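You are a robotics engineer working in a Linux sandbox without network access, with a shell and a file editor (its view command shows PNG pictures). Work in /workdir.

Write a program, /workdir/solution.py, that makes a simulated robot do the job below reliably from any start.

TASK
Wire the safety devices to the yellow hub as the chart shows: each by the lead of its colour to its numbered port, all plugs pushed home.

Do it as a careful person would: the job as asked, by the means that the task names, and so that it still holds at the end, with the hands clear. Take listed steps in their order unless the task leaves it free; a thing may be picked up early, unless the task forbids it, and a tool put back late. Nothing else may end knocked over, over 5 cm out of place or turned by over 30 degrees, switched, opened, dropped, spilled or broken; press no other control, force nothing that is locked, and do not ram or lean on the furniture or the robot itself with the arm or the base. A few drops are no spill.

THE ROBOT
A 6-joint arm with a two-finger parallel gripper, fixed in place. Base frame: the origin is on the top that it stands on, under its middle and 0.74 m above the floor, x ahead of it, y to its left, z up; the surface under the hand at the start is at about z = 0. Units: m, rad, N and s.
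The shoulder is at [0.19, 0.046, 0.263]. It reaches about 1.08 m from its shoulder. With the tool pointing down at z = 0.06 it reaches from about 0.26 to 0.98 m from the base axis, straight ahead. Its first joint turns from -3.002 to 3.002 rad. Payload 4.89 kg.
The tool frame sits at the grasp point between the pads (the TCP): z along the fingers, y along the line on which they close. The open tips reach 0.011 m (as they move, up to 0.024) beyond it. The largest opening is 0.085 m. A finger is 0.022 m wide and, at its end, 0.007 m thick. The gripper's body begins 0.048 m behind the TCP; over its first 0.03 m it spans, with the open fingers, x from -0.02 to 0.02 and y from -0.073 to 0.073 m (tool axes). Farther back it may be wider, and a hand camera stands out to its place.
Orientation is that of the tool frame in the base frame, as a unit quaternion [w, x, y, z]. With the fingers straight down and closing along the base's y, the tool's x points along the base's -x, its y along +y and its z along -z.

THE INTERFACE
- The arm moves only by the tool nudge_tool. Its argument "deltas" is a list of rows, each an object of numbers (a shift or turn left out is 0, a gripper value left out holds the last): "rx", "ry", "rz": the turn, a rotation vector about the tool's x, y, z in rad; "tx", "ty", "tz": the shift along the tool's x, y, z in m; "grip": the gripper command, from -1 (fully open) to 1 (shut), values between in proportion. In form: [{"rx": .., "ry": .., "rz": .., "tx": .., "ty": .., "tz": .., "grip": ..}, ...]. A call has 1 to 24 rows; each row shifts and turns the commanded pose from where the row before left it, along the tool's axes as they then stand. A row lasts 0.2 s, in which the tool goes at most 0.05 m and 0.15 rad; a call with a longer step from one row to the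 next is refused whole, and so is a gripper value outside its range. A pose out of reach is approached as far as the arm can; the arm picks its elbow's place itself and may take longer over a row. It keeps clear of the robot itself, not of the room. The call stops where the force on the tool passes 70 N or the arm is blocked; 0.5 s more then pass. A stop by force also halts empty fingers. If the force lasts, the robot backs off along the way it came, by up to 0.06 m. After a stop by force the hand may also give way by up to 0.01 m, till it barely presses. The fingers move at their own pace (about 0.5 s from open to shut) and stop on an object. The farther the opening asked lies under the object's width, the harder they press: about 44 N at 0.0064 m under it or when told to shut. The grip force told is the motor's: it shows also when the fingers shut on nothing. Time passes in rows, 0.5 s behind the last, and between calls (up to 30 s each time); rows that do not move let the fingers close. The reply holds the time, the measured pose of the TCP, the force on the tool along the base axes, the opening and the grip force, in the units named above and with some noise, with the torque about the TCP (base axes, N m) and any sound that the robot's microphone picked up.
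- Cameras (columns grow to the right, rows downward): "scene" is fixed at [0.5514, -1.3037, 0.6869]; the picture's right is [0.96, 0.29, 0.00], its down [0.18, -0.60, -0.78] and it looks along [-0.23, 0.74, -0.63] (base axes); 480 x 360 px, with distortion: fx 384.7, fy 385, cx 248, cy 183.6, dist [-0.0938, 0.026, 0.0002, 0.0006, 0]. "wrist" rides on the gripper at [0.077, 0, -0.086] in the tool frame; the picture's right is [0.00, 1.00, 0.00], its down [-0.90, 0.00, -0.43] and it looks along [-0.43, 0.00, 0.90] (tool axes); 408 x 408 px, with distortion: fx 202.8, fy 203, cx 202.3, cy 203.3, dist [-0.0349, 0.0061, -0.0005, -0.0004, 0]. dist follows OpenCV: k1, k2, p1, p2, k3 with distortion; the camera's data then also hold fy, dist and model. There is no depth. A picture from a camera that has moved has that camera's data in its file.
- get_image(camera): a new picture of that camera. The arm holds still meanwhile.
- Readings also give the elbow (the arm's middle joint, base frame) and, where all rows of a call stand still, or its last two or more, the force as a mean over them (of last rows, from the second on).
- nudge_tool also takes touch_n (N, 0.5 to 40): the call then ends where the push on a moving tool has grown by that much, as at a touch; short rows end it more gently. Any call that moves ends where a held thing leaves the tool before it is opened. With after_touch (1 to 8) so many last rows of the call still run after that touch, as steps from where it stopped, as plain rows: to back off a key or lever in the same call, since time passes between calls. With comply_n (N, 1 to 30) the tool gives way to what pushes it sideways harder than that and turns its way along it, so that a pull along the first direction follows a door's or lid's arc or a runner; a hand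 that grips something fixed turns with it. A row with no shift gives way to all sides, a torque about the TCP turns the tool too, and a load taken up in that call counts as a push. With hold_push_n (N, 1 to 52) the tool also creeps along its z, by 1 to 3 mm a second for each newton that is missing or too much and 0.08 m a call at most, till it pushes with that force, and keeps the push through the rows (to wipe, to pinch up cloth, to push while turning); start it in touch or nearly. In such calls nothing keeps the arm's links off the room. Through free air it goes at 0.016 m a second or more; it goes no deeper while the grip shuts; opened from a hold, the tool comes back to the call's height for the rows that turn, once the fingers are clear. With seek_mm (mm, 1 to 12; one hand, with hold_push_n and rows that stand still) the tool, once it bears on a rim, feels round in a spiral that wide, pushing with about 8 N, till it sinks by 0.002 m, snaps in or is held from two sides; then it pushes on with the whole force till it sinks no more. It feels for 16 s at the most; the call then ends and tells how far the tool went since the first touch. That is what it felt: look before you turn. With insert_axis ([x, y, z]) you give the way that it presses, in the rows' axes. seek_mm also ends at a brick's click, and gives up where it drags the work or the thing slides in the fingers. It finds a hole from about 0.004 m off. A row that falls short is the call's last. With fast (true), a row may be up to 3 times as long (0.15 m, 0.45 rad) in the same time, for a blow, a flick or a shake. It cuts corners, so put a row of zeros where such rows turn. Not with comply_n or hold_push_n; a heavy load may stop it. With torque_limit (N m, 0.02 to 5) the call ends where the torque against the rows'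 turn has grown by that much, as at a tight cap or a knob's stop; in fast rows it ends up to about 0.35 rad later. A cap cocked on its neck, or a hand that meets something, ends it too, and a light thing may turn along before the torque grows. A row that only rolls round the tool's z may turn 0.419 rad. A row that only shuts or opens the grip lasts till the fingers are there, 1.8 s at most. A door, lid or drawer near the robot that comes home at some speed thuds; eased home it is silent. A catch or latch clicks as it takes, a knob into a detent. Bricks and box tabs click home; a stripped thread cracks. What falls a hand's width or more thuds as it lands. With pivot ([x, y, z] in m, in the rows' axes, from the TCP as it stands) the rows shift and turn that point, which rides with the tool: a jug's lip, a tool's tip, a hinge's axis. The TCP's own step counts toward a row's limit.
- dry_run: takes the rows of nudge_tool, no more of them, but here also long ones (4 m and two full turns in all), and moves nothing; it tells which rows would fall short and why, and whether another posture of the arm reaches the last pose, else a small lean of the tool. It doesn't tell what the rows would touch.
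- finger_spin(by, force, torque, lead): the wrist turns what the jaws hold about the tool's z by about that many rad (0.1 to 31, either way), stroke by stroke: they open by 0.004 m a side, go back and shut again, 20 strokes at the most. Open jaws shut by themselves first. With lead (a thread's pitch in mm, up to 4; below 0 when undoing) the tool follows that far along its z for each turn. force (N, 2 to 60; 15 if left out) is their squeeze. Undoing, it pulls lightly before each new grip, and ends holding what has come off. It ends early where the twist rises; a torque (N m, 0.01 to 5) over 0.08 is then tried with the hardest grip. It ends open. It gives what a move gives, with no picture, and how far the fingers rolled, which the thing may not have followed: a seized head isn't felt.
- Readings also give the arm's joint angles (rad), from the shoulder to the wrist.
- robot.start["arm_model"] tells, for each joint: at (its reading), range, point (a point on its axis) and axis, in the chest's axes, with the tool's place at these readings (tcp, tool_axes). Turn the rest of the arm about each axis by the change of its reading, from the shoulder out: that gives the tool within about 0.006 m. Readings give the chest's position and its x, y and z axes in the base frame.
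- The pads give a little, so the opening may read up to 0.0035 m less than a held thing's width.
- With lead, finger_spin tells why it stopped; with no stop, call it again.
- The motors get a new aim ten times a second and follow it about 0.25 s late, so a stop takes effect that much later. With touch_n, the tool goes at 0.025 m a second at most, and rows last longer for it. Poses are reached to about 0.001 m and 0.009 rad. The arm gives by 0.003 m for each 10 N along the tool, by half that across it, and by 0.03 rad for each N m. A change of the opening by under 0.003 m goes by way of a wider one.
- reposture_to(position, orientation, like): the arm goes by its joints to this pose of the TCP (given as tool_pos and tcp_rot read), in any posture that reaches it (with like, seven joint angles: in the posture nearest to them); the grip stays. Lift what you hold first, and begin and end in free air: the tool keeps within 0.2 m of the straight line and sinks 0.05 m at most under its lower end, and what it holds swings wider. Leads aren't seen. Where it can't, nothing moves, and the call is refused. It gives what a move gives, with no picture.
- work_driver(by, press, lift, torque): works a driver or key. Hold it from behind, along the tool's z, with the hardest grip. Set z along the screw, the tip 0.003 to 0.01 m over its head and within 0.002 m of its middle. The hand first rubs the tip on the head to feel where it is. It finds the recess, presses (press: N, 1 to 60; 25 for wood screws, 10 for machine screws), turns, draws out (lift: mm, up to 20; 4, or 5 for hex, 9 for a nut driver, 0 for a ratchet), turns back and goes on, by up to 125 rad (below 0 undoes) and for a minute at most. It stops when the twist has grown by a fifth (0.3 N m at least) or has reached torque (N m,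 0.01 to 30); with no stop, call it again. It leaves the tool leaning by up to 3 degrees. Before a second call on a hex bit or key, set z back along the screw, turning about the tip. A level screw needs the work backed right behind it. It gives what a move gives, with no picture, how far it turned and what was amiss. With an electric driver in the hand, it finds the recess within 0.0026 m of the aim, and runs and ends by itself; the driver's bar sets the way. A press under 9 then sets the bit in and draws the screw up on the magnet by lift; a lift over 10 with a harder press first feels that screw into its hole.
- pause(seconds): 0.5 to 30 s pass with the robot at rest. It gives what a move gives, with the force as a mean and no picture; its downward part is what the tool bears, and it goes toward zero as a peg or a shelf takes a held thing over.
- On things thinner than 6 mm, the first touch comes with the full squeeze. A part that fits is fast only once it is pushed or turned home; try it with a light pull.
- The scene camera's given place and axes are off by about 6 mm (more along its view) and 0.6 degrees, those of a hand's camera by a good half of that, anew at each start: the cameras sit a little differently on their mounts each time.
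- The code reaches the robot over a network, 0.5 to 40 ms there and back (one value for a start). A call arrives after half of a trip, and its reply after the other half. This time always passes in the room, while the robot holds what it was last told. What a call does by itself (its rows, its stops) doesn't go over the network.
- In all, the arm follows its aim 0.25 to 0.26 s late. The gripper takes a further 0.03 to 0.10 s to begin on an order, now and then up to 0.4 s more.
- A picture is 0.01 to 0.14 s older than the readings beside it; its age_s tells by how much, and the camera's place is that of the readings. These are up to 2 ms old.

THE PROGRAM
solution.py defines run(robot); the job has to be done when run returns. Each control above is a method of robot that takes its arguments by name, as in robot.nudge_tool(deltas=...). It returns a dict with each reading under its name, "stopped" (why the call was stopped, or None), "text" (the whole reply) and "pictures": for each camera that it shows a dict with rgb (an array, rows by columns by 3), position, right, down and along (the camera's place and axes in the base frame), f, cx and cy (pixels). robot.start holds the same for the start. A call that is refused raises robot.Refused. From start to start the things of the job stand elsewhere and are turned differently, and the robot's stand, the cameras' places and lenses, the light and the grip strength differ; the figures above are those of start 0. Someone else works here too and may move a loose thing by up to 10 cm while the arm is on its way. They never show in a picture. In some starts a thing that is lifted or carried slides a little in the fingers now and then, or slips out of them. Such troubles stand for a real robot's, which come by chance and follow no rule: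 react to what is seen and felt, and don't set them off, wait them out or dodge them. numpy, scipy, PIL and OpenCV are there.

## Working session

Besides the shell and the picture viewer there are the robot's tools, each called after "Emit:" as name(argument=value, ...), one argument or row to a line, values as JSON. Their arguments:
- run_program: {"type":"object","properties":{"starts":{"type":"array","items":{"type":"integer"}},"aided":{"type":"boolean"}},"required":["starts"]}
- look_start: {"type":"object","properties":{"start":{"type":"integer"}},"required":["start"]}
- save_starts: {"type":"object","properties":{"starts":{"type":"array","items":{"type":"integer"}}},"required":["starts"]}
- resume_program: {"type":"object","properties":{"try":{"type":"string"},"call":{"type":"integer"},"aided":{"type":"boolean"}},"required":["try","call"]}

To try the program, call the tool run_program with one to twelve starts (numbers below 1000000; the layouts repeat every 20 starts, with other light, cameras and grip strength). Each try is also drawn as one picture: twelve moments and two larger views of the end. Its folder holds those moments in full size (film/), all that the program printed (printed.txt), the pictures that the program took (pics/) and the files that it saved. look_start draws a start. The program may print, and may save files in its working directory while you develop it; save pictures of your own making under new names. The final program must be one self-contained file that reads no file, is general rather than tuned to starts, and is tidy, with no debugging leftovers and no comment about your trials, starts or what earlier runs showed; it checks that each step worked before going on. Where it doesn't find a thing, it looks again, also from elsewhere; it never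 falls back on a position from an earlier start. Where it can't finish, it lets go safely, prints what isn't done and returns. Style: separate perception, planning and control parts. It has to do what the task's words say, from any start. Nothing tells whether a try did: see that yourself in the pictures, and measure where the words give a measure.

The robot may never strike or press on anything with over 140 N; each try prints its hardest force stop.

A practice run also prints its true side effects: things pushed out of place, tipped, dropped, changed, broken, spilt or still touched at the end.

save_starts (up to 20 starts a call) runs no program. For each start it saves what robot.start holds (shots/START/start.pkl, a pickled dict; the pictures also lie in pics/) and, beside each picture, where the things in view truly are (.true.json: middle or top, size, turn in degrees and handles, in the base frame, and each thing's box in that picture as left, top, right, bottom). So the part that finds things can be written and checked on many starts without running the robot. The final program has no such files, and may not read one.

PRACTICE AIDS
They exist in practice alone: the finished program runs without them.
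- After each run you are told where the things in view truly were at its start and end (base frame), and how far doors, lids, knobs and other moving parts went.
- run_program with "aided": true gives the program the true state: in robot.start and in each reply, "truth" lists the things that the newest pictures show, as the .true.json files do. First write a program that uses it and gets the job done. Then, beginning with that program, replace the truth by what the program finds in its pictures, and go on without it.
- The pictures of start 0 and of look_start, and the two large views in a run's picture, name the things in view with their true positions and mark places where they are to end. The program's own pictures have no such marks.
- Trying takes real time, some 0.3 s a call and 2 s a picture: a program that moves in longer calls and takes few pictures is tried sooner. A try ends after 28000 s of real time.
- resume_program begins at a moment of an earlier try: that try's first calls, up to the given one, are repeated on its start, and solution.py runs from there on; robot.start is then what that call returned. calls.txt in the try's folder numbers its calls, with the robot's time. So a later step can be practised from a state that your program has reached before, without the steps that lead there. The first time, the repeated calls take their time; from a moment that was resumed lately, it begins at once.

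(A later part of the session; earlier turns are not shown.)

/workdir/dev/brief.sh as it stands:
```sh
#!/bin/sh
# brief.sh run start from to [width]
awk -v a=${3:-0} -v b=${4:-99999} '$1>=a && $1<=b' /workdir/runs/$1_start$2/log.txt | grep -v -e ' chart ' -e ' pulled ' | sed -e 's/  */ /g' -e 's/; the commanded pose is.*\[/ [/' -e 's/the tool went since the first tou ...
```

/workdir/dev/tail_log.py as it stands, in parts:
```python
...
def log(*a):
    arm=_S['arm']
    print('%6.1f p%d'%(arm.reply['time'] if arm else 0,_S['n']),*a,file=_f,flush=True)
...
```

View /workdir/tmp/show.png

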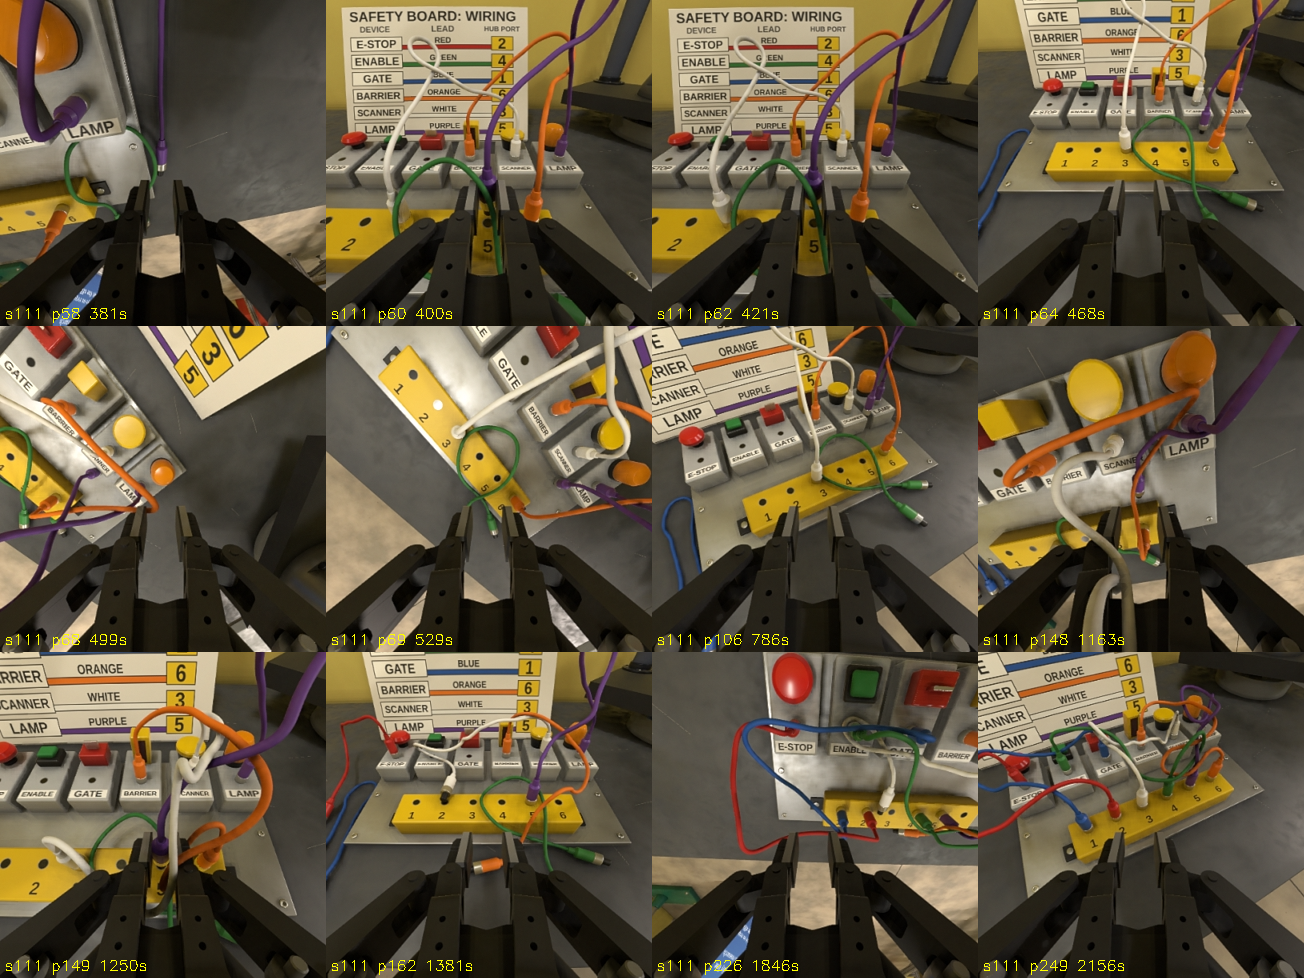

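```bash
cd /workdir; sh dev/brief.sh 037 111 1238 1325 150 | grep -v -e 'changed by' -e ' ease'; python3 - <<'EOF'
import glob,re
for f in sorted(glob.glob('runs/02[57]_*/log.txt')+glob.glob('runs/03[257]_*/log.txt')):
    L=[l for l in open(f).read().splitlines() if 'changed by' not in l and '*' not in l and ' ease' not in l]
    for i,l in enumerate(L):
        if 'firm' in l and 'False' in l:
            print(f[5:-8],l.split()[0],re.sub(r'\s+',' ',L[i-1].split('pushed')[1])[:32],'|',l.split()[3],'|',' / '.join(' '.join(x.split()[2:])[:28] for x in L[i+1:i+3]))
EOF
```

```text
1238.2 p148 caught 1 [ 1. -3.2 -1.6] [0.03, -0.01, -0.01]
1256.4 p150 pushed OK [ 0.6 0.1 -12.6] 0.0151 
1260.2 p150 firm -12.6 True
1262.9 p150 == red []
1262.9 p150 free wide
1267.6 p150 caught 2 [-4.9 -1.7 -2. ] [0.01, -0.04, 0.07]
1270.6 p150 caught 1 [-3.1 -3.7 0.7] [0.03, 0.02, -0.01]
1273.4 p150 caught 1 [-2.5 -5.3 -0.6] [0.02, 0.0, 0.0]
1276.6 p150 caught 1 [-5.1 -2.6 0.3] [0.0, 0.02, 0.05]
1277.7 p150 free failed
1280.7 p150 * heard: pop row 5: the force on the tool passed its limit at 96 N (the readings a [-2.0, -0.5, -2.9]
1280.7 p150 SETBACK the arm was row 5: the force on the tool passed its limit at 96 N (the readings are from after the stop); the commanded pose is no
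1280.7 p150 see red 
1281.9 p150 free wide
1283.5 p150 * [-12.9, 0.8, -4.4]
1284.4 p150 * [-12.8, -0.1, -5.2]
1285.6 p150 caught 2 [-10.5 2.1 -5.2] [0.11, 0.0, -0.24]
1286.7 p150 * [-12.1, 1.3, -5.6]
1288.0 p150 caught 1 [-9.3 -0.2 -3.1] [0.13, 0.08, -0.32]
1289.0 p150 * [-11.2, 1.5, -3.9]
1295.7 p150 caught 2 [-6. -2.6 -3. ] [0.05, 0.13, -0.22]
1299.3 p150 caught 1 [-6.7 0.7 -1.7] [0.03, 0.02, -0.2]
1300.2 p150 free failed
1303.9 p150 * heard: pop [-0.2, 0.2, -1.0]
1305.3 p152 see red | 98 -338 6 y-13 s0 q0.89 | 108 -297 7 y-13 s0 q0.88 
1310.2 p154 see red | 107 -297 6 y-13 s-0 q0.89 
1311.7 p155 hov red | 108 -297 6 y-13 s-0 q0.89 last 0.89
1316.5 p155 grasp 0.4 s85 r-0 m5.0 w29 off [-0.1 0.1 0.1] [ 0. -0.9 0.6]
025_start23 484.2  NO [ -3.9 -0.2 -18.3] 0.0151 [' | -19.1 | anew -9.5 / == purple [11]
025_start24 873.4  NO [ 3.8 0.2 -7. ] 0.0138 ['the | -7.9 | anew -5.3 / seat purple 11 True 0.86 0.5
025_start33 409.4  NO [ 6.5 1.1 -9.9] 0.0143 ['the | -11.7 | anew -10.3 / sweep
025_start33 457.6  NO [ 5.8 -2. -19.3] 0.0143 ['th | -19.2 | SETBACK the seated plug was  / seat purple 11 True 0.87 0.5
025_start34 437.1  NO [ -4.8 -2.2 -15.3] 0.0141 [' | -17.8 | SETBACK the seated plug was  / seat purple 11 True 0.87 0.5
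025_start34 624.3  NO [ 5.9 -1.7 -8.2] 0.0146 ['th | -8.2 | anew -8.0 / == red []
027_start40 357.1  NO [ 3.6 0.5 -9.7] 0.0143 ['the | -9.8 | anew -5.0 / == red []
027_start41 347.2  NO [ 1.5 -0.4 -9.6] 0.015 ['the | -9.6 | anew -1.2 / sweep
027_start41 402.1  NO [ 2.7 -0.5 -11.6] 0.0143 ['t | -12.1 | anew -0.8 / sweep
027_start41 456.1  NO [ 3.5 0.1 -10.8] 0.0143 ['th | -11.6 | anew -0.3 / SETBACK the plug did not go 
027_start41 529.5  NO [ 1.7 -0.3 -8.1] 0.0153 ['th | -8.7 | anew -3.6 / == red []
027_start43 576.9  NO [ 0.5 -0.3 -17.1] 0.0139 ['t | -17.9 | anew -9.2 / == green [3]
027_start45 644.0  NO [ 1.4 0.1 -9.4] 0.0141 ['the | -9.5 | anew -8.6 / == red [6]
027_start48 627.3  NO [ 1.5 -0.3 -11.2] 0.0139 ['t | -11.4 | anew -1.2 / sweep
027_start49 709.3  NO [ 3.9 -0.8 -13.3] 0.0142 ['t | -15.4 | anew -2.4 / pushed OK [ 0.3 -0.9 -12.5] 
027_start56 320.2  NO [ 2.7 0.3 -17.5] 0.014 ['the | -17.5 | anew -1.7 / == purple [11]
032_start69 310.2  NO [ 3.9 0.4 -14.1] 0.0142 ['th | -14.3 | anew -4.7 / == purple [11]
032_start70 430.3  NO [ 8.2 2.2 -7.5] 0.0142 ['the | -9.3 | SETBACK the seated plug was  / seat purple 11 True 0.81 0.5
032_start71 250.9  NO [-0.4 -1. -8.1] 0.0144 ['the | -8.8 | anew -1.9 / see purple | -4 273 6 y-5 s0
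032_start73 594.4  NO [ 3.2 1. -7.3] 0.0152 ['the  | -8.6 | anew -4.5 / pushed OK [ -0.1 0.3 -12.2] 
032_start74 488.3  NO [ 0.2 -4.9 -34.3] 0.0142 ['t | -34.3 | anew -12.2 / SETBACK the plug did not go 
032_start74 809.4  NO [ 5. -0.1 -8.9] 0.0146 ['the | -9.1 | anew -5.6 / pushed OK [ -0. -0.6 -12.2] 
032_start78 176.4  NO [ 2. -0.7 -21. ] 0.0148 ['th | -20.8 | SETBACK the seated plug was  / seat purple 11 True 0.91 0.5
032_start78 283.1  NO [ -3.7 -3.8 -15.1] 0.0145 [' | -15.8 | SETBACK the seated plug was  / seat purple 11 True 0.9 0.5
032_start78 515.1  NO [ 3.6 -0.1 -9.5] 0.0144 ['th | -9.7 | anew -4.9 / == purple [11]
035_start83 432.0  NO [ 2.3 -0.7 -8.7] 0.014 ['the | -9.9 | anew -3.4 / == purple [11]
035_start88 378.1  NO [ 2.9 -0.5 -10.3] 0.0144 ['t | -10.4 | anew -5.4 / == purple [11]
035_start94 385.0  NO [ 3. -0.5 -10.9] 0.0143 ['th | -12.4 | anew -1.9 / == purple [11]
035_start94 556.8  NO [ 3.3 -0.1 -8.9] 0.0141 ['th | -8.8 | anew -5.6 / pushed OK [ -0.1 0.3 -12. ] 
035_start97 367.1  NO [ -0.5 -0.7 -10.2] 0.0143 [' | -11.1 | anew -4.9 / == purple [11]
035_start98 818.6  NO [ 2.4 0. -8.3] 0.0148 ['the  | -9.5 | anew -3.2 / pushed OK [ -0.4 0.1 -12. ] 
035_start99 160.5  NO [-0.6 0.2 -8.5] 0.0141 ['the | -9.0 | anew -3.9 / pushed OK [ 0.3 -0.5 -13.1] 
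035_start99 424.7  NO [-0.7 0.3 -5.4] 0.0139 ['the | -5.3 | anew -1.5 / sweep
035_start99 484.5  NO [ 1.2 0.7 -9.5] 0.014 ['the  | -9.3 | SETBACK the seated plug was  / seat purple 11 True 0.81 1.0
037_start102 377.8  NO [ 5.9 0.2 -9.7] 0.0143 ['the | -9.8 | anew -7.2 / == purple [11]
037_start110 335.5  NO [ 3.7 -0.5 -10.4] 0.0141 ['t | -11.1 | anew -3.1 / == purple [11]
037_start110 411.1  NO [ 5.1 0.2 -6.5] 0.0146 ['the | -6.6 | anew -5.1 / == red []
037_start111 453.8  NO [ 5.5 -1.2 -6.3] 0.0143 ['th | -10.7 | SETBACK the seated plug was  / seat purple 11 True 0.87 -0.
037_start115 301.1  NO [-0.5 -0.4 -7.8] 0.0144 ['th | -7.8 | anew -6.3 / pushed NO [ 0.2 2.7 -2.9] 0.
037_start115 467.5  NO [ 3.2 -0.6 -10.7] 0.0148 ['t | -11.1 | anew -4.5 / pushed OK [ 0.4 -0. -12. ] 0
037_start116 614.3  NO [ 17.9 -3.2 -12.9] 0.0142 [' | -12.9 | anew 0.0 / SETBACK the plug did not go 
037_start118 319.0  NO [ 0.5 0. -7.6] 0.0145 ['the  | -8.1 | anew -4.8 / sweep
037_start118 366.7  NO [ 1.9 -0.8 -13.9] 0.0143 ['t | -14.0 | anew -4.7 / sweep
037_start118 420.0  NO [ -0.4 -1. -13.8] 0.014 ['th | -14.3 | anew -5.8 / seat purple 11 True 0.88 0.5
037_start118 530.2  NO [ 2.2 -0.3 -12.1] 0.014 ['th | -12.2 | anew -3.5 / free wide
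037_start118 620.2  NO [ 2.6 -0.3 -8.8] 0.0152 ['th | -9.1 | anew -5.9 / == red []
```

```bash
cd /workdir; ls; wc -l src/*.py; cat src/d_control.py
```

```text
dev
pics
runs
shots
solution.py
src
start0
tmp
   176 src/a_geometry.py
   604 src/b_perception.py
   480 src/c_planning.py
   510 src/d_control.py
   320 src/e_job.py
  2090 total

# ======================================================================================
# Control
# ======================================================================================


class Setback(Exception):
    """A step did not work out; the job looks again and goes on."""


class Snagged(Setback):
    """The lead in the hand is caught in another."""


class Arm:
    """Moves the tool by absolute poses and keeps the latest readings and the sounds heard."""

    def __init__(self, robot):
        self.robot = robot
        self.sounds, self.tugs = Counter(), 0
        self.mount, self.camera_offsets = np.zeros(6), []
        self.shut = False
        self.note(robot.start)

    def note(self, reply, commanded=None):
        """Takes in a reply. The aim that the next rows start from is only known to the robot, so
        it is estimated from what was commanded and what is measured."""
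        w, x, y, z = reply["tcp_rot"]
        self.pose = Pose(np.array(reply["tool_pos"]), Rotation.from_quat([x, y, z, w]).as_matrix())
        self.opening, self.force = reply["opening"], np.array(reply["wrist_force"])
        self.reply = reply  # dbg
        for line in reply["text"].splitlines():
            if line.startswith("heard"):
                self.sounds.update(re.findall("[a-z]+", line))
        self.aim = self.pose
        if commanded is not None and not reply["stopped"]:
            self.aim = Pose((self.pose.p + commanded.p) / 2,
                            commanded.R @ turn(turn_between(commanded.R, self.pose.R) / 2))
        return reply

    def nudge(self, rows, commanded=None, **options):
        try:
            reply = self.note(self.robot.nudge_tool(deltas=rows, **options), commanded)
        except self.robot.Refused as refusal:
            raise Setback(f"a move was refused: {refusal}")
        if "left the tool" in (reply["stopped"] or ""):
            raise Setback("the plug slipped out of the fingers")
        return reply

    def send(self, poses, opening=None, **options):
        """One call through the poses, which are a row apart."""
        rows, previous = [], self.aim
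        for pose in poses:
            step = np.r_[previous.to_local(pose.p), turn_between(previous.R, pose.R)]
            rows.append(dict(zip(("tx", "ty", "tz", "rx", "ry", "rz"), map(float, step))))
            previous = pose
        if opening is not None:
            self.shut = opening == 0
            rows[0]["grip"] = float(np.clip(1 - 2 * opening / 0.085, -1, 1))
        return self.nudge(rows, previous, **options)

    def move(self, *goals, step=0.04, opening=None, **options):
        """Goes through the goals. Returns False where a touch ended the move."""
        poses, previous = [], self.aim
        for goal in goals:
            poses += poses_between(previous, goal, step, min(0.13, 0.04 + 3 * step))
            previous = goal
        poses.append(previous)
        for chunk in np.array_split(np.arange(len(poses)), -(-len(poses) // 24)):
            if chunk[0]:
                self.aim = poses[chunk[0] - 1]
            reply = self.send([poses[i] for i in chunk], opening, **options)
            opening = None
            if reply["stopped"]:
                if "touch_n" in options:
                    return False
                raise Setback(f"the arm was {reply['stopped']}")
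            self.tugs += np.linalg.norm(self.force) > 7
            wanted = poses[chunk[-1]]
            if (np.linalg.norm(self.pose.p - wanted.p) > 0.015
                    or np.linalg.norm(turn_between(self.pose.R, wanted.R)) > 0.08):
                self.aim = self.pose
                raise Setback("the arm fell short of its goal")
        return True

    def creep(self, goal, step=0.004):
        """A short, slow move that ends at a touch. Returns whether it got through untouched."""
        self.aim = self.pose
        return self.move(goal, step=step, touch_n=4) and np.linalg.norm(self.force) < 3.5

    def feel_way(self, routes, limit=3.5):
        """Takes the first route on which nothing catches. Returns False, from the start, if there is none."""
        for route in routes:
            passed = [self.aim]
            for pose in route:
                if not self.move(pose, step=0.015, touch_n=limit):
                    log("caught", len(passed), self.force, self.reply["torque"])
                    break
                passed.append(pose)
            else:
                return True
            self.move(*passed[::-1], step=0.02)
        return False

    def grip(self, opening):
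        if self.send([self.aim], opening)["stopped"] and opening == 0:
            raise Setback("a finger met something as it closed")

    def press_down(self, force, seek_mm=None):
        """Pushes straight down; with `seek_mm` it first feels for the socket."""
        options = {"seek_mm": seek_mm} if seek_mm else {}
        self.nudge([{"tx": 0.0}] * (3 if seek_mm else 6), hold_push_n=force,
                   insert_axis=(self.pose.R.T @ -UP).tolist(), **options)

    def press_and_ease(self, travel):
        """Pushes down slowly and eases off again, so that the hand won't drop when the fingers open."""
        self.aim = start = self.pose
        self.move(start.shifted(-(travel + 0.006) * UP), step=0.001, touch_n=20)
        lowest, most = self.pose.p[2], self.force  # dbg
        self.press_down(2)
        log("ease", round((lowest - start.p[2]) * 1000, 1), most, round((self.pose.p[2] - lowest) * 1000, 1), self.force)

    def picture(self, camera="wrist"):
        """A new view. The hand camera's place is tied to the tool's reading, which moves go by."""
        view = View(self.robot.get_image(camera=camera)["pictures"][camera])
        if camera == "wrist":
            self.camera_offsets.append(self.pose.to_base(CAMERA_MOUNT) - view.eye.p)
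            view.eye = remounted(view.eye.shifted(np.median(self.camera_offsets, 0)), self.mount)
        return view


WIDE, AJAR, NARROW = 0.075, 0.024, 0.018
CARRY_HEIGHT = 0.13
SIDE_PITCH, TOP_PITCH = rad(70), rad(10)
# Strokes of the pin that push cables off a socket and over an edge: from and to, forwards and aside.
DEVICE_STROKES = 0.001 * np.array([[[-5, 0, 0], [38, 0, 0]], [[2, -17, 0], [2, 34, 0]]])
PORT_STROKES = 0.001 * np.array([[[15, 0, 0], [-20, 0, 0]], [[0, -12, 0], [0, 12, 0]]])


class Fitter:
    """The moves of the work: going about, picking up, putting down, plugging in and pulling out."""

    def __init__(self, arm, bench):
        self.arm, self.bench = arm, bench
        self.held = None
        self.taken_at = None
        self.wary = False
        self.known_upsets = 0
        self.unsettled = False

    def upsets(self):
        """How often a plug was heard to come out, or a cable felt to pull."""
        return self.arm.sounds["pop"] + self.arm.tugs

    def may_have_disturbed(self):
        """Whether plugs may be elsewhere than is known."""
        return self.unsettled or self.upsets() > self.known_upsets

    # ---- Going about

    def shape(self, opening=0.0):
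        hand = hand_spheres(max(self.arm.opening, opening))
        return hand if self.held is None else np.vstack([hand, plug_spheres(self.held)])

    def travel(self, goal, opening=None, anchor=None):
        """Goes to the goal around the furniture; by feel where a loop may hang on the hand or the plug."""
        if self.held is not None and self.wary:
            return self.carry_by_feel(goal, anchor)
        if not self.arm.shut and self.bench.loops_reach(self.arm.pose.p) and self.work_free(goal, opening or AJAR):
            return self.open_to(opening or AJAR)
        for _ in range(2):
            way = self.bench.planner().way(self.arm.aim, goal, self.shape(opening or 0), anchor)
            if way is not None:
                return self.arm.move(*way, opening=opening, step=0.04 if self.held is None else 0.03)
            self.lift()
        raise Setback("no free way for the arm")

    def routes_to(self, goal, hand, anchor=None):
        """The direct way to the goal, and ways that first dodge a loop."""
        planner = self.bench.planner()
        for start in dodges(planner, hand, self.arm.aim, self.held):
            way = planner.way(start, goal, hand, anchor)
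            if way is not None:
                yield [start, *way]

    def carry_by_feel(self, goal, anchor):
        """Carries a plug out from among the loops of other leads without tearing at them."""
        routes = list(self.routes_to(goal, self.shape(), anchor))
        log("wary", len(routes))
        if not any(self.arm.feel_way(routes, limit) for limit in (4, 5.5)):
            raise Snagged("the lead is caught in another")

    def work_free(self, goal, opening):
        """Moves the empty hand by feel; if it is held back, it opens wide to shed the loop and tries
        other ways. Returns whether it got to the goal."""
        arm = self.arm
        self.open_to(opening)
        direct = itertools.islice(self.routes_to(goal, self.shape()), 1)
        if np.linalg.norm(arm.force) < 2.8 and arm.feel_way(direct, 4):
            return True
        log("free wide")
        if self.bench.planner().clearance(arm.aim, hand_spheres(WIDE)) > 0.003:
            self.open_to(WIDE)
        if arm.feel_way(self.routes_to(goal, self.shape()), 5.5):
            return True
        log("free failed")
        self.open_to(opening)
        self.unsettled = True
        return False

    def open_to(self, opening):
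        if abs(self.arm.opening - opening) > 0.0015:
            self.arm.grip(opening)

    def views_from(self, poses):
        views = []
        for pose in sorted(poses, key=lambda pose: np.linalg.norm(pose.p - self.arm.pose.p)):
            self.travel(pose)
            views.append(self.arm.picture())
        return views

    def lift(self):
        """Takes the hand up, as near to the carrying height as the arm gets."""
        planner, hand, start = self.bench.planner(), self.shape(), self.arm.aim.backed(0.03)
        radius = np.hypot(*(start.p - SHOULDER)[:2])
        inward = unit((start.p - SHOULDER) * [1, 1, 0]) * np.sign(0.6 - radius)
        for part, shift in itertools.product((1, 0.6, 0.3), (0, 0.04, 0.08)):
            top = start.shifted(part * max(CARRY_HEIGHT - start.p[2], 0) * UP + shift * inward)
            if planner.clearance(top, hand) > 0.01 and planner.is_free(start, top, hand, 0.01):
                return self.arm.move(start, top, step=0.025)
        return self.arm.move(start, step=0.02)

    def leave_loops(self):
        routes = ways_out(self.bench.planner(), self.shape(), self.arm.aim)
        if not any(self.arm.feel_way(routes, limit) for limit in (3.5, 7, 30)):
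            raise Setback("a lead holds the hand back")

    def let_go(self):
        """Opens the fingers and takes the hand away."""
        arm, bench = self.arm, self.bench
        self.held = None
        if arm.shut:
            arm.grip(max(AJAR, arm.opening + 0.008))
        if min(np.linalg.norm(seated_plug(bench.place(port)).middle - arm.pose.p) for port in PORTS) < 0.035:
            back = next((back for back in (0.06, 0.045) if posture_for(arm.aim.backed(back))), 0.03)
            arm.move(arm.aim.backed(back), step=0.025)
        elif bench.is_among_loops(arm.pose.p):
            self.leave_loops()
        else:
            self.lift()

    # ---- Picking up and putting down

    def is_holding(self):
        return 0.0115 < self.arm.opening < 0.0165

    def take(self, lead, plug, grasp):
        """Grips the plug, which the open fingers are over, and lifts it."""
        arm = self.arm
        pose = grasp.pose.shifted((plug.middle - grasp.plug.middle) * [1, 1, 0])
        centred = pose.shifted(pose.to_local(plug.middle)[1] * pose.R[:, 1])
        if not arm.move(pose.backed(0.014), step=0.02, touch_n=15):
            raise Setback("the fingers met something over the plug")
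        around = (self.sink(pose, grasp.margin) or self.sink_narrowly(centred, grasp)
                  or self.slide_in(centred, plug, grasp.margin) and lies_still(arm.picture(), plug, lead.colour))
        log_grasp(self, grasp, pose)
        if not around:
            raise Setback("the fingers did not get around the plug")
        arm.grip(0)
        on_cable = np.linalg.norm(arm.pose.to_base([0, 0, FINGER_END]) - plug.tip) > 0.05
        if not (self.is_holding() or on_cable and 0.002 < arm.opening < 0.0165):
            raise Setback("the grip failed")
        self.held, self.taken_at = in_hand(plug, arm.pose), arm.pose
        self.wary = self.bench.is_among_loops(plug.middle)
        self.lift()
        if not (self.is_holding() or on_cable):
            raise Setback("the plug did not come up with the fingers")

    def sink(self, pose, margin):
        """Lowers the fingers to the pose. Returns whether they got deep enough for a grip."""
        arm = self.arm
        if arm.creep(pose):
            return True
        log("touched", arm.pose.to_local(pose.p), arm.force)
        if arm.pose.to_local(pose.p)[2] > max(margin - 0.003, 0.0018):
            return False
        return arm.move(arm.pose.backed(0.0012), step=0.004)

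    def sink_narrowly(self, pose, grasp):
        """Where a finger has landed on something: comes down close beside the plug; if that is no
        better and the thing is as low as a cable, opens on it to roll it away and comes once more."""
        arm = self.arm
        for raking in (False, True):
            if raking and arm.pose.to_local(pose.p)[2] > 0.009:
                break
            log("rake" if raking else "narrow")
            if raking:
                arm.move(arm.pose.backed(-0.001), step=0.004)
                arm.grip(grasp.opening + 0.01)
            arm.move(pose.backed(0.018), step=0.008)
            arm.grip(NARROW)
            if self.sink(pose, grasp.margin):
                return True
        return False

    def slide_in(self, pose, plug, margin):
        """Comes down beyond the plug's tip and slides along it, which pushes back what lies beside it."""
        arm, planner, hand = self.arm, self.bench.planner(), hand_spheres(NARROW)
        end = pose.shifted(0.002 * UP)
        for ahead in (0.055, 0.08):
            start = end.shifted(ahead * unit(plug.axis * [1, 1, 0]))
            way = poses_between(start, end, 0.01, 1) + [start, start.backed(0.03)]
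            if min(planner.clearance(passed, hand) for passed in way) < 0:
                log("no slide")
                continue
            arm.move(Pose(arm.aim.p, pose.R).backed(0.03 - arm.aim.to_local(pose.p)[2]), start.backed(0.03),
                     start.backed(0.016), step=0.015, opening=NARROW + 0.001)
            if self.sink(start, margin):
                arm.move(arm.aim.shifted(end.p - start.p), step=0.005, touch_n=10)
                log("slid", (arm.pose.to_local(end.p) * 1000).round(1), arm.force)
                return np.linalg.norm(arm.pose.p - end.p) < 0.005 and self.sink(pose, margin)
        return False

    def put_down(self, lead, views=()):
        arm, bench = self.arm, self.bench
        pose = resting_pose(bench.planner(), arm.pose, self.held, self.shape(), bench.anchor(lead), views)
        if pose is None:
            raise Setback("no place to put the plug down")
        self.travel(pose.shifted(0.06 * UP), anchor=bench.anchor(lead))
        arm.creep(pose)
        bench.last_seen[lead] = arm.pose.to_base(self.held.middle)
        log("put down", bench.board.to_local(bench.last_seen[lead]))
        self.let_go()

    def set_aside(self, lead):
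        """Gets rid of the held plug after a setback: in a good place if the lead allows."""
        if self.arm.pose.p[2] < CARRY_HEIGHT - 0.01:
            self.arm.move(self.arm.aim.shifted(0.02 * UP), step=0.01)
            self.lift()
        try:
            self.put_down(lead)
        except Snagged:
            self.put_back(lead)

    def put_back(self, lead):
        """Returns what the fingers hold to where they took it."""
        self.held = None
        self.travel(self.taken_at.backed(0.05), anchor=self.bench.anchor(lead))
        self.arm.creep(self.taken_at.backed(0.012), step=0.008)
        self.let_go()

    # ---- Plugging in and pulling out

    def plug_in(self, lead, socket):
        """Inserts the held plug, which is over the socket; the open fingers stay around it."""
        arm, bench = self.arm, self.bench
        self.unsettled, snaps = True, arm.sounds["snap"]
        for attempt, seek in enumerate((4, 6, 9)):
            pose = upright_over(bench.place(socket), self.held, bench.back)
            arm.move(pose.shifted(0.012 * UP), step=0.015)
            if not self.is_holding():
                raise Setback("the plug is no longer between the fingers")
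            log_held(self)
            if self.held.axis[2] < 0.75 and has_turned(arm.picture(), arm.pose, self.held, lead.colour):
                raise Setback("the plug has turned between the fingers")
            if attempt:
                self.sweep(socket, pose, -1 if attempt == 2 else 1)
            arm.press_down(20, seek)
            log_push(self, pose, arm.sounds["snap"] > snaps)
            if arm.sounds["snap"] > snaps or pose.p[2] - arm.pose.p[2] > 0.005:
                arm.press_and_ease(0.002)
                log("firm", round((arm.pose.p[2] - pose.p[2]) * 1000, 1), arm.sounds["snap"] > snaps)
                if arm.sounds["snap"] == snaps:
                    self.press_anew(socket)
            if arm.sounds["snap"] > snaps:
                bench.seated[socket] = lead
                self.held, self.unsettled = None, False
                return arm.grip(AJAR)
            arm.move(arm.aim.shifted(0.018 * UP), step=0.006)
        raise Setback("the plug did not go in")

    def sweep(self, socket, pose, way):
        """Strokes across the socket with the held plug's pin; `pose` has its tip on the socket."""
        arm = self.arm
        log("sweep")
        strokes = (PORT_STROKES if socket in PORTS else DEVICE_STROKES) * [1, way * np.sign(SOCKETS[socket][1]), 1]
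        for stroke in strokes[::way]:
            start, end = (pose.shifted(self.bench.board.R @ shift + 0.002 * UP) for shift in stroke)
            arm.move(start.shifted(0.012 * UP), step=0.012)
            arm.move(start, end, step=0.006, touch_n=12)
            arm.move(arm.aim.shifted(0.012 * UP), step=0.012)
        arm.move(pose.shifted(0.012 * UP), step=0.012)

    def press_anew(self, socket):
        """Takes a fresh grip on a plug that stands partly in the socket and pushes it home."""
        arm, place = self.arm, self.bench.place(socket) + 0.003 * UP
        pitch = np.arccos(-arm.pose.R[2, 2])
        self.held = None
        arm.grip(0.02)
        arm.creep(around_seated(place, self.bench.back, pitch))
        self.grip_seated(place)
        before = arm.pose  # dbg
        arm.press_down(20, 1)
        arm.press_and_ease(0.008)
        log("anew", round((arm.pose.p[2] - before.p[2]) * 1000, 1))

    def come_around(self, socket, height=0.0):
        """Brings the open fingers around a seated plug: at the hub from the front, else from above.
        Where cables are in the way it comes again, narrower and more firmly."""
        arm, place = self.arm, self.bench.place(socket) + height * UP
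        pitch, slack = (SIDE_PITCH, 0.003) if socket in PORTS else (TOP_PITCH, 0.01)
        pose = around_seated(place, self.bench.back, pitch)
        self.travel(pose.backed(HOVER), opening=AJAR)
        for opening, limit in ((AJAR, 6), (NARROW + 0.001, 14)):
            if arm.move(pose.backed(0.025), step=0.015, opening=opening, touch_n=limit):
                arm.move(pose, step=0.005, touch_n=limit)
            log("around", socket, (arm.pose.to_local(pose.p) * 1000).round(1), arm.force)
            if np.linalg.norm(arm.pose.p - pose.p) < slack:
                return
            arm.move(pose.backed(0.05), step=0.015)
        raise Setback("the fingers did not get around the seated plug")

    def grip_seated(self, place):
        self.arm.grip(0)
        if not self.is_holding():
            raise Setback("the seated plug was not gripped")
        self.held = in_hand(seated_plug(place), self.arm.pose)

    def push_home(self, socket, height):
        """Pushes down a plug that stands in the socket."""
        self.come_around(socket, height)
        self.grip_seated(self.bench.place(socket) + height * UP)
        self.held = None
        before = self.arm.pose  # dbg
        self.arm.press_and_ease(height + 0.002)
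        log("home", socket, round(height * 1000, 1), round((self.arm.pose.p[2] - before.p[2]) * 1000, 1))
        self.let_go()

    def pull_out(self, socket):
        """Draws the seated plug that the fingers are around."""
        arm = self.arm
        self.unsettled, pops = True, arm.sounds["pop"]
        self.grip_seated(self.bench.place(socket))
        self.taken_at, self.wary = arm.pose.shifted(0.03 * UP), True
        arm.move(self.taken_at, step=0.005)
        if not self.is_holding():
            self.held = None
            raise Setback("the fingers slid off the seated plug")
        self.known_upsets += arm.sounds["pop"] > pops
        del self.bench.seated[socket]

    def plug_into_port(self, lead, port):
        """Carries the plug, which is held crosswise, to the port and inserts it."""
        bench = self.bench
        pose = upright_over(bench.place(port), self.held, bench.back)
        entries = [pose.shifted(ahead * bench.board.R[:, 0] + 0.05 * UP) for ahead in (0.05, 0.025, 0)]
        entry = next((entry for entry in entries if posture_for(entry) is not None), entries[-1])
        self.travel(entry, anchor=bench.anchor(lead))
        self.arm.move(pose.shifted(0.025 * UP), step=0.03)
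        self.plug_in(lead, port)

    def carry_to_device(self, lead, insist):
        """Carries the plug, which is held from above, over the lead's device. Returns whether it got there."""
        arm, bench = self.arm, self.bench
        pose = upright_over(bench.place(lead.device), self.held, bench.back)
        start = arm.aim.shifted((pose.p[2] - arm.aim.p[2]) * UP)
        routes = []
        for height, aside in ((0.05, 0), (0.1, 0), (0.07, 0.05), (0.07, -0.05)):
            middle = Pose((start.p + pose.p) / 2 + aside * bench.board.R[:, 1], pose.R)
            routes.append([way.shifted(height * UP) for way in ([start, middle, pose] if aside else [start, pose])])
        return arm.feel_way(routes) or (insist and arm.move(*routes[0], step=0.015))

    def swing_around(self, port, pitch):
        """Swings the open fingers about the plug in the port."""
        pitches = np.linspace(np.arccos(-self.arm.pose.R[2, 2]), pitch, 5)[1:]
        self.arm.move(*[around_seated(self.bench.place(port), self.bench.back, p) for p in pitches], step=0.02)

    def move_to_device(self, lead, port):
        """Takes a grip from above on the plug in the port and moves it to the device. Where a cable holds
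        the hand back, it returns the plug and comes anew."""
        self.unsettled = True
        for attempt in range(3):
            if np.linalg.norm(seated_plug(self.bench.place(port)).middle - self.arm.pose.p) > 0.035:
                self.come_around(port)
            self.swing_around(port, TOP_PITCH)
            self.pull_out(port)
            if self.carry_to_device(lead, insist=attempt == 2):
                break
            log("return to port")
            self.plug_in(lead, port)
            self.swing_around(port, SIDE_PITCH)
            self.let_go()
        self.plug_in(lead, lead.device)
        self.let_go()

    def lay_out_again(self, lead):
        """Lifts the lead by its device plug, so that its other end comes down in front of the hub."""
        log("lay out again")
        arm, bench = self.arm, self.bench
        self.come_around(lead.device)
        self.pull_out(lead.device)
        spot = Pose(bench.board.to_base([0.09, 0.17 * np.sign(SOCKETS[lead.device][1]), 0]), arm.aim.R)
        top = next((spot.shifted(height * UP) for height in (0.44, 0.4, 0.36, 0.3)
                    if posture_for(spot.shifted(height * UP))), spot.shifted(0.25 * UP))
        above = arm.aim.backed(0.11)
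        if arm.feel_way([[above, top]], 6):
            arm.move(spot.shifted(0.2 * UP), above, step=0.015)
            bench.last_seen[lead] = spot.p
        self.plug_in(lead, lead.device)
        self.let_go()
```

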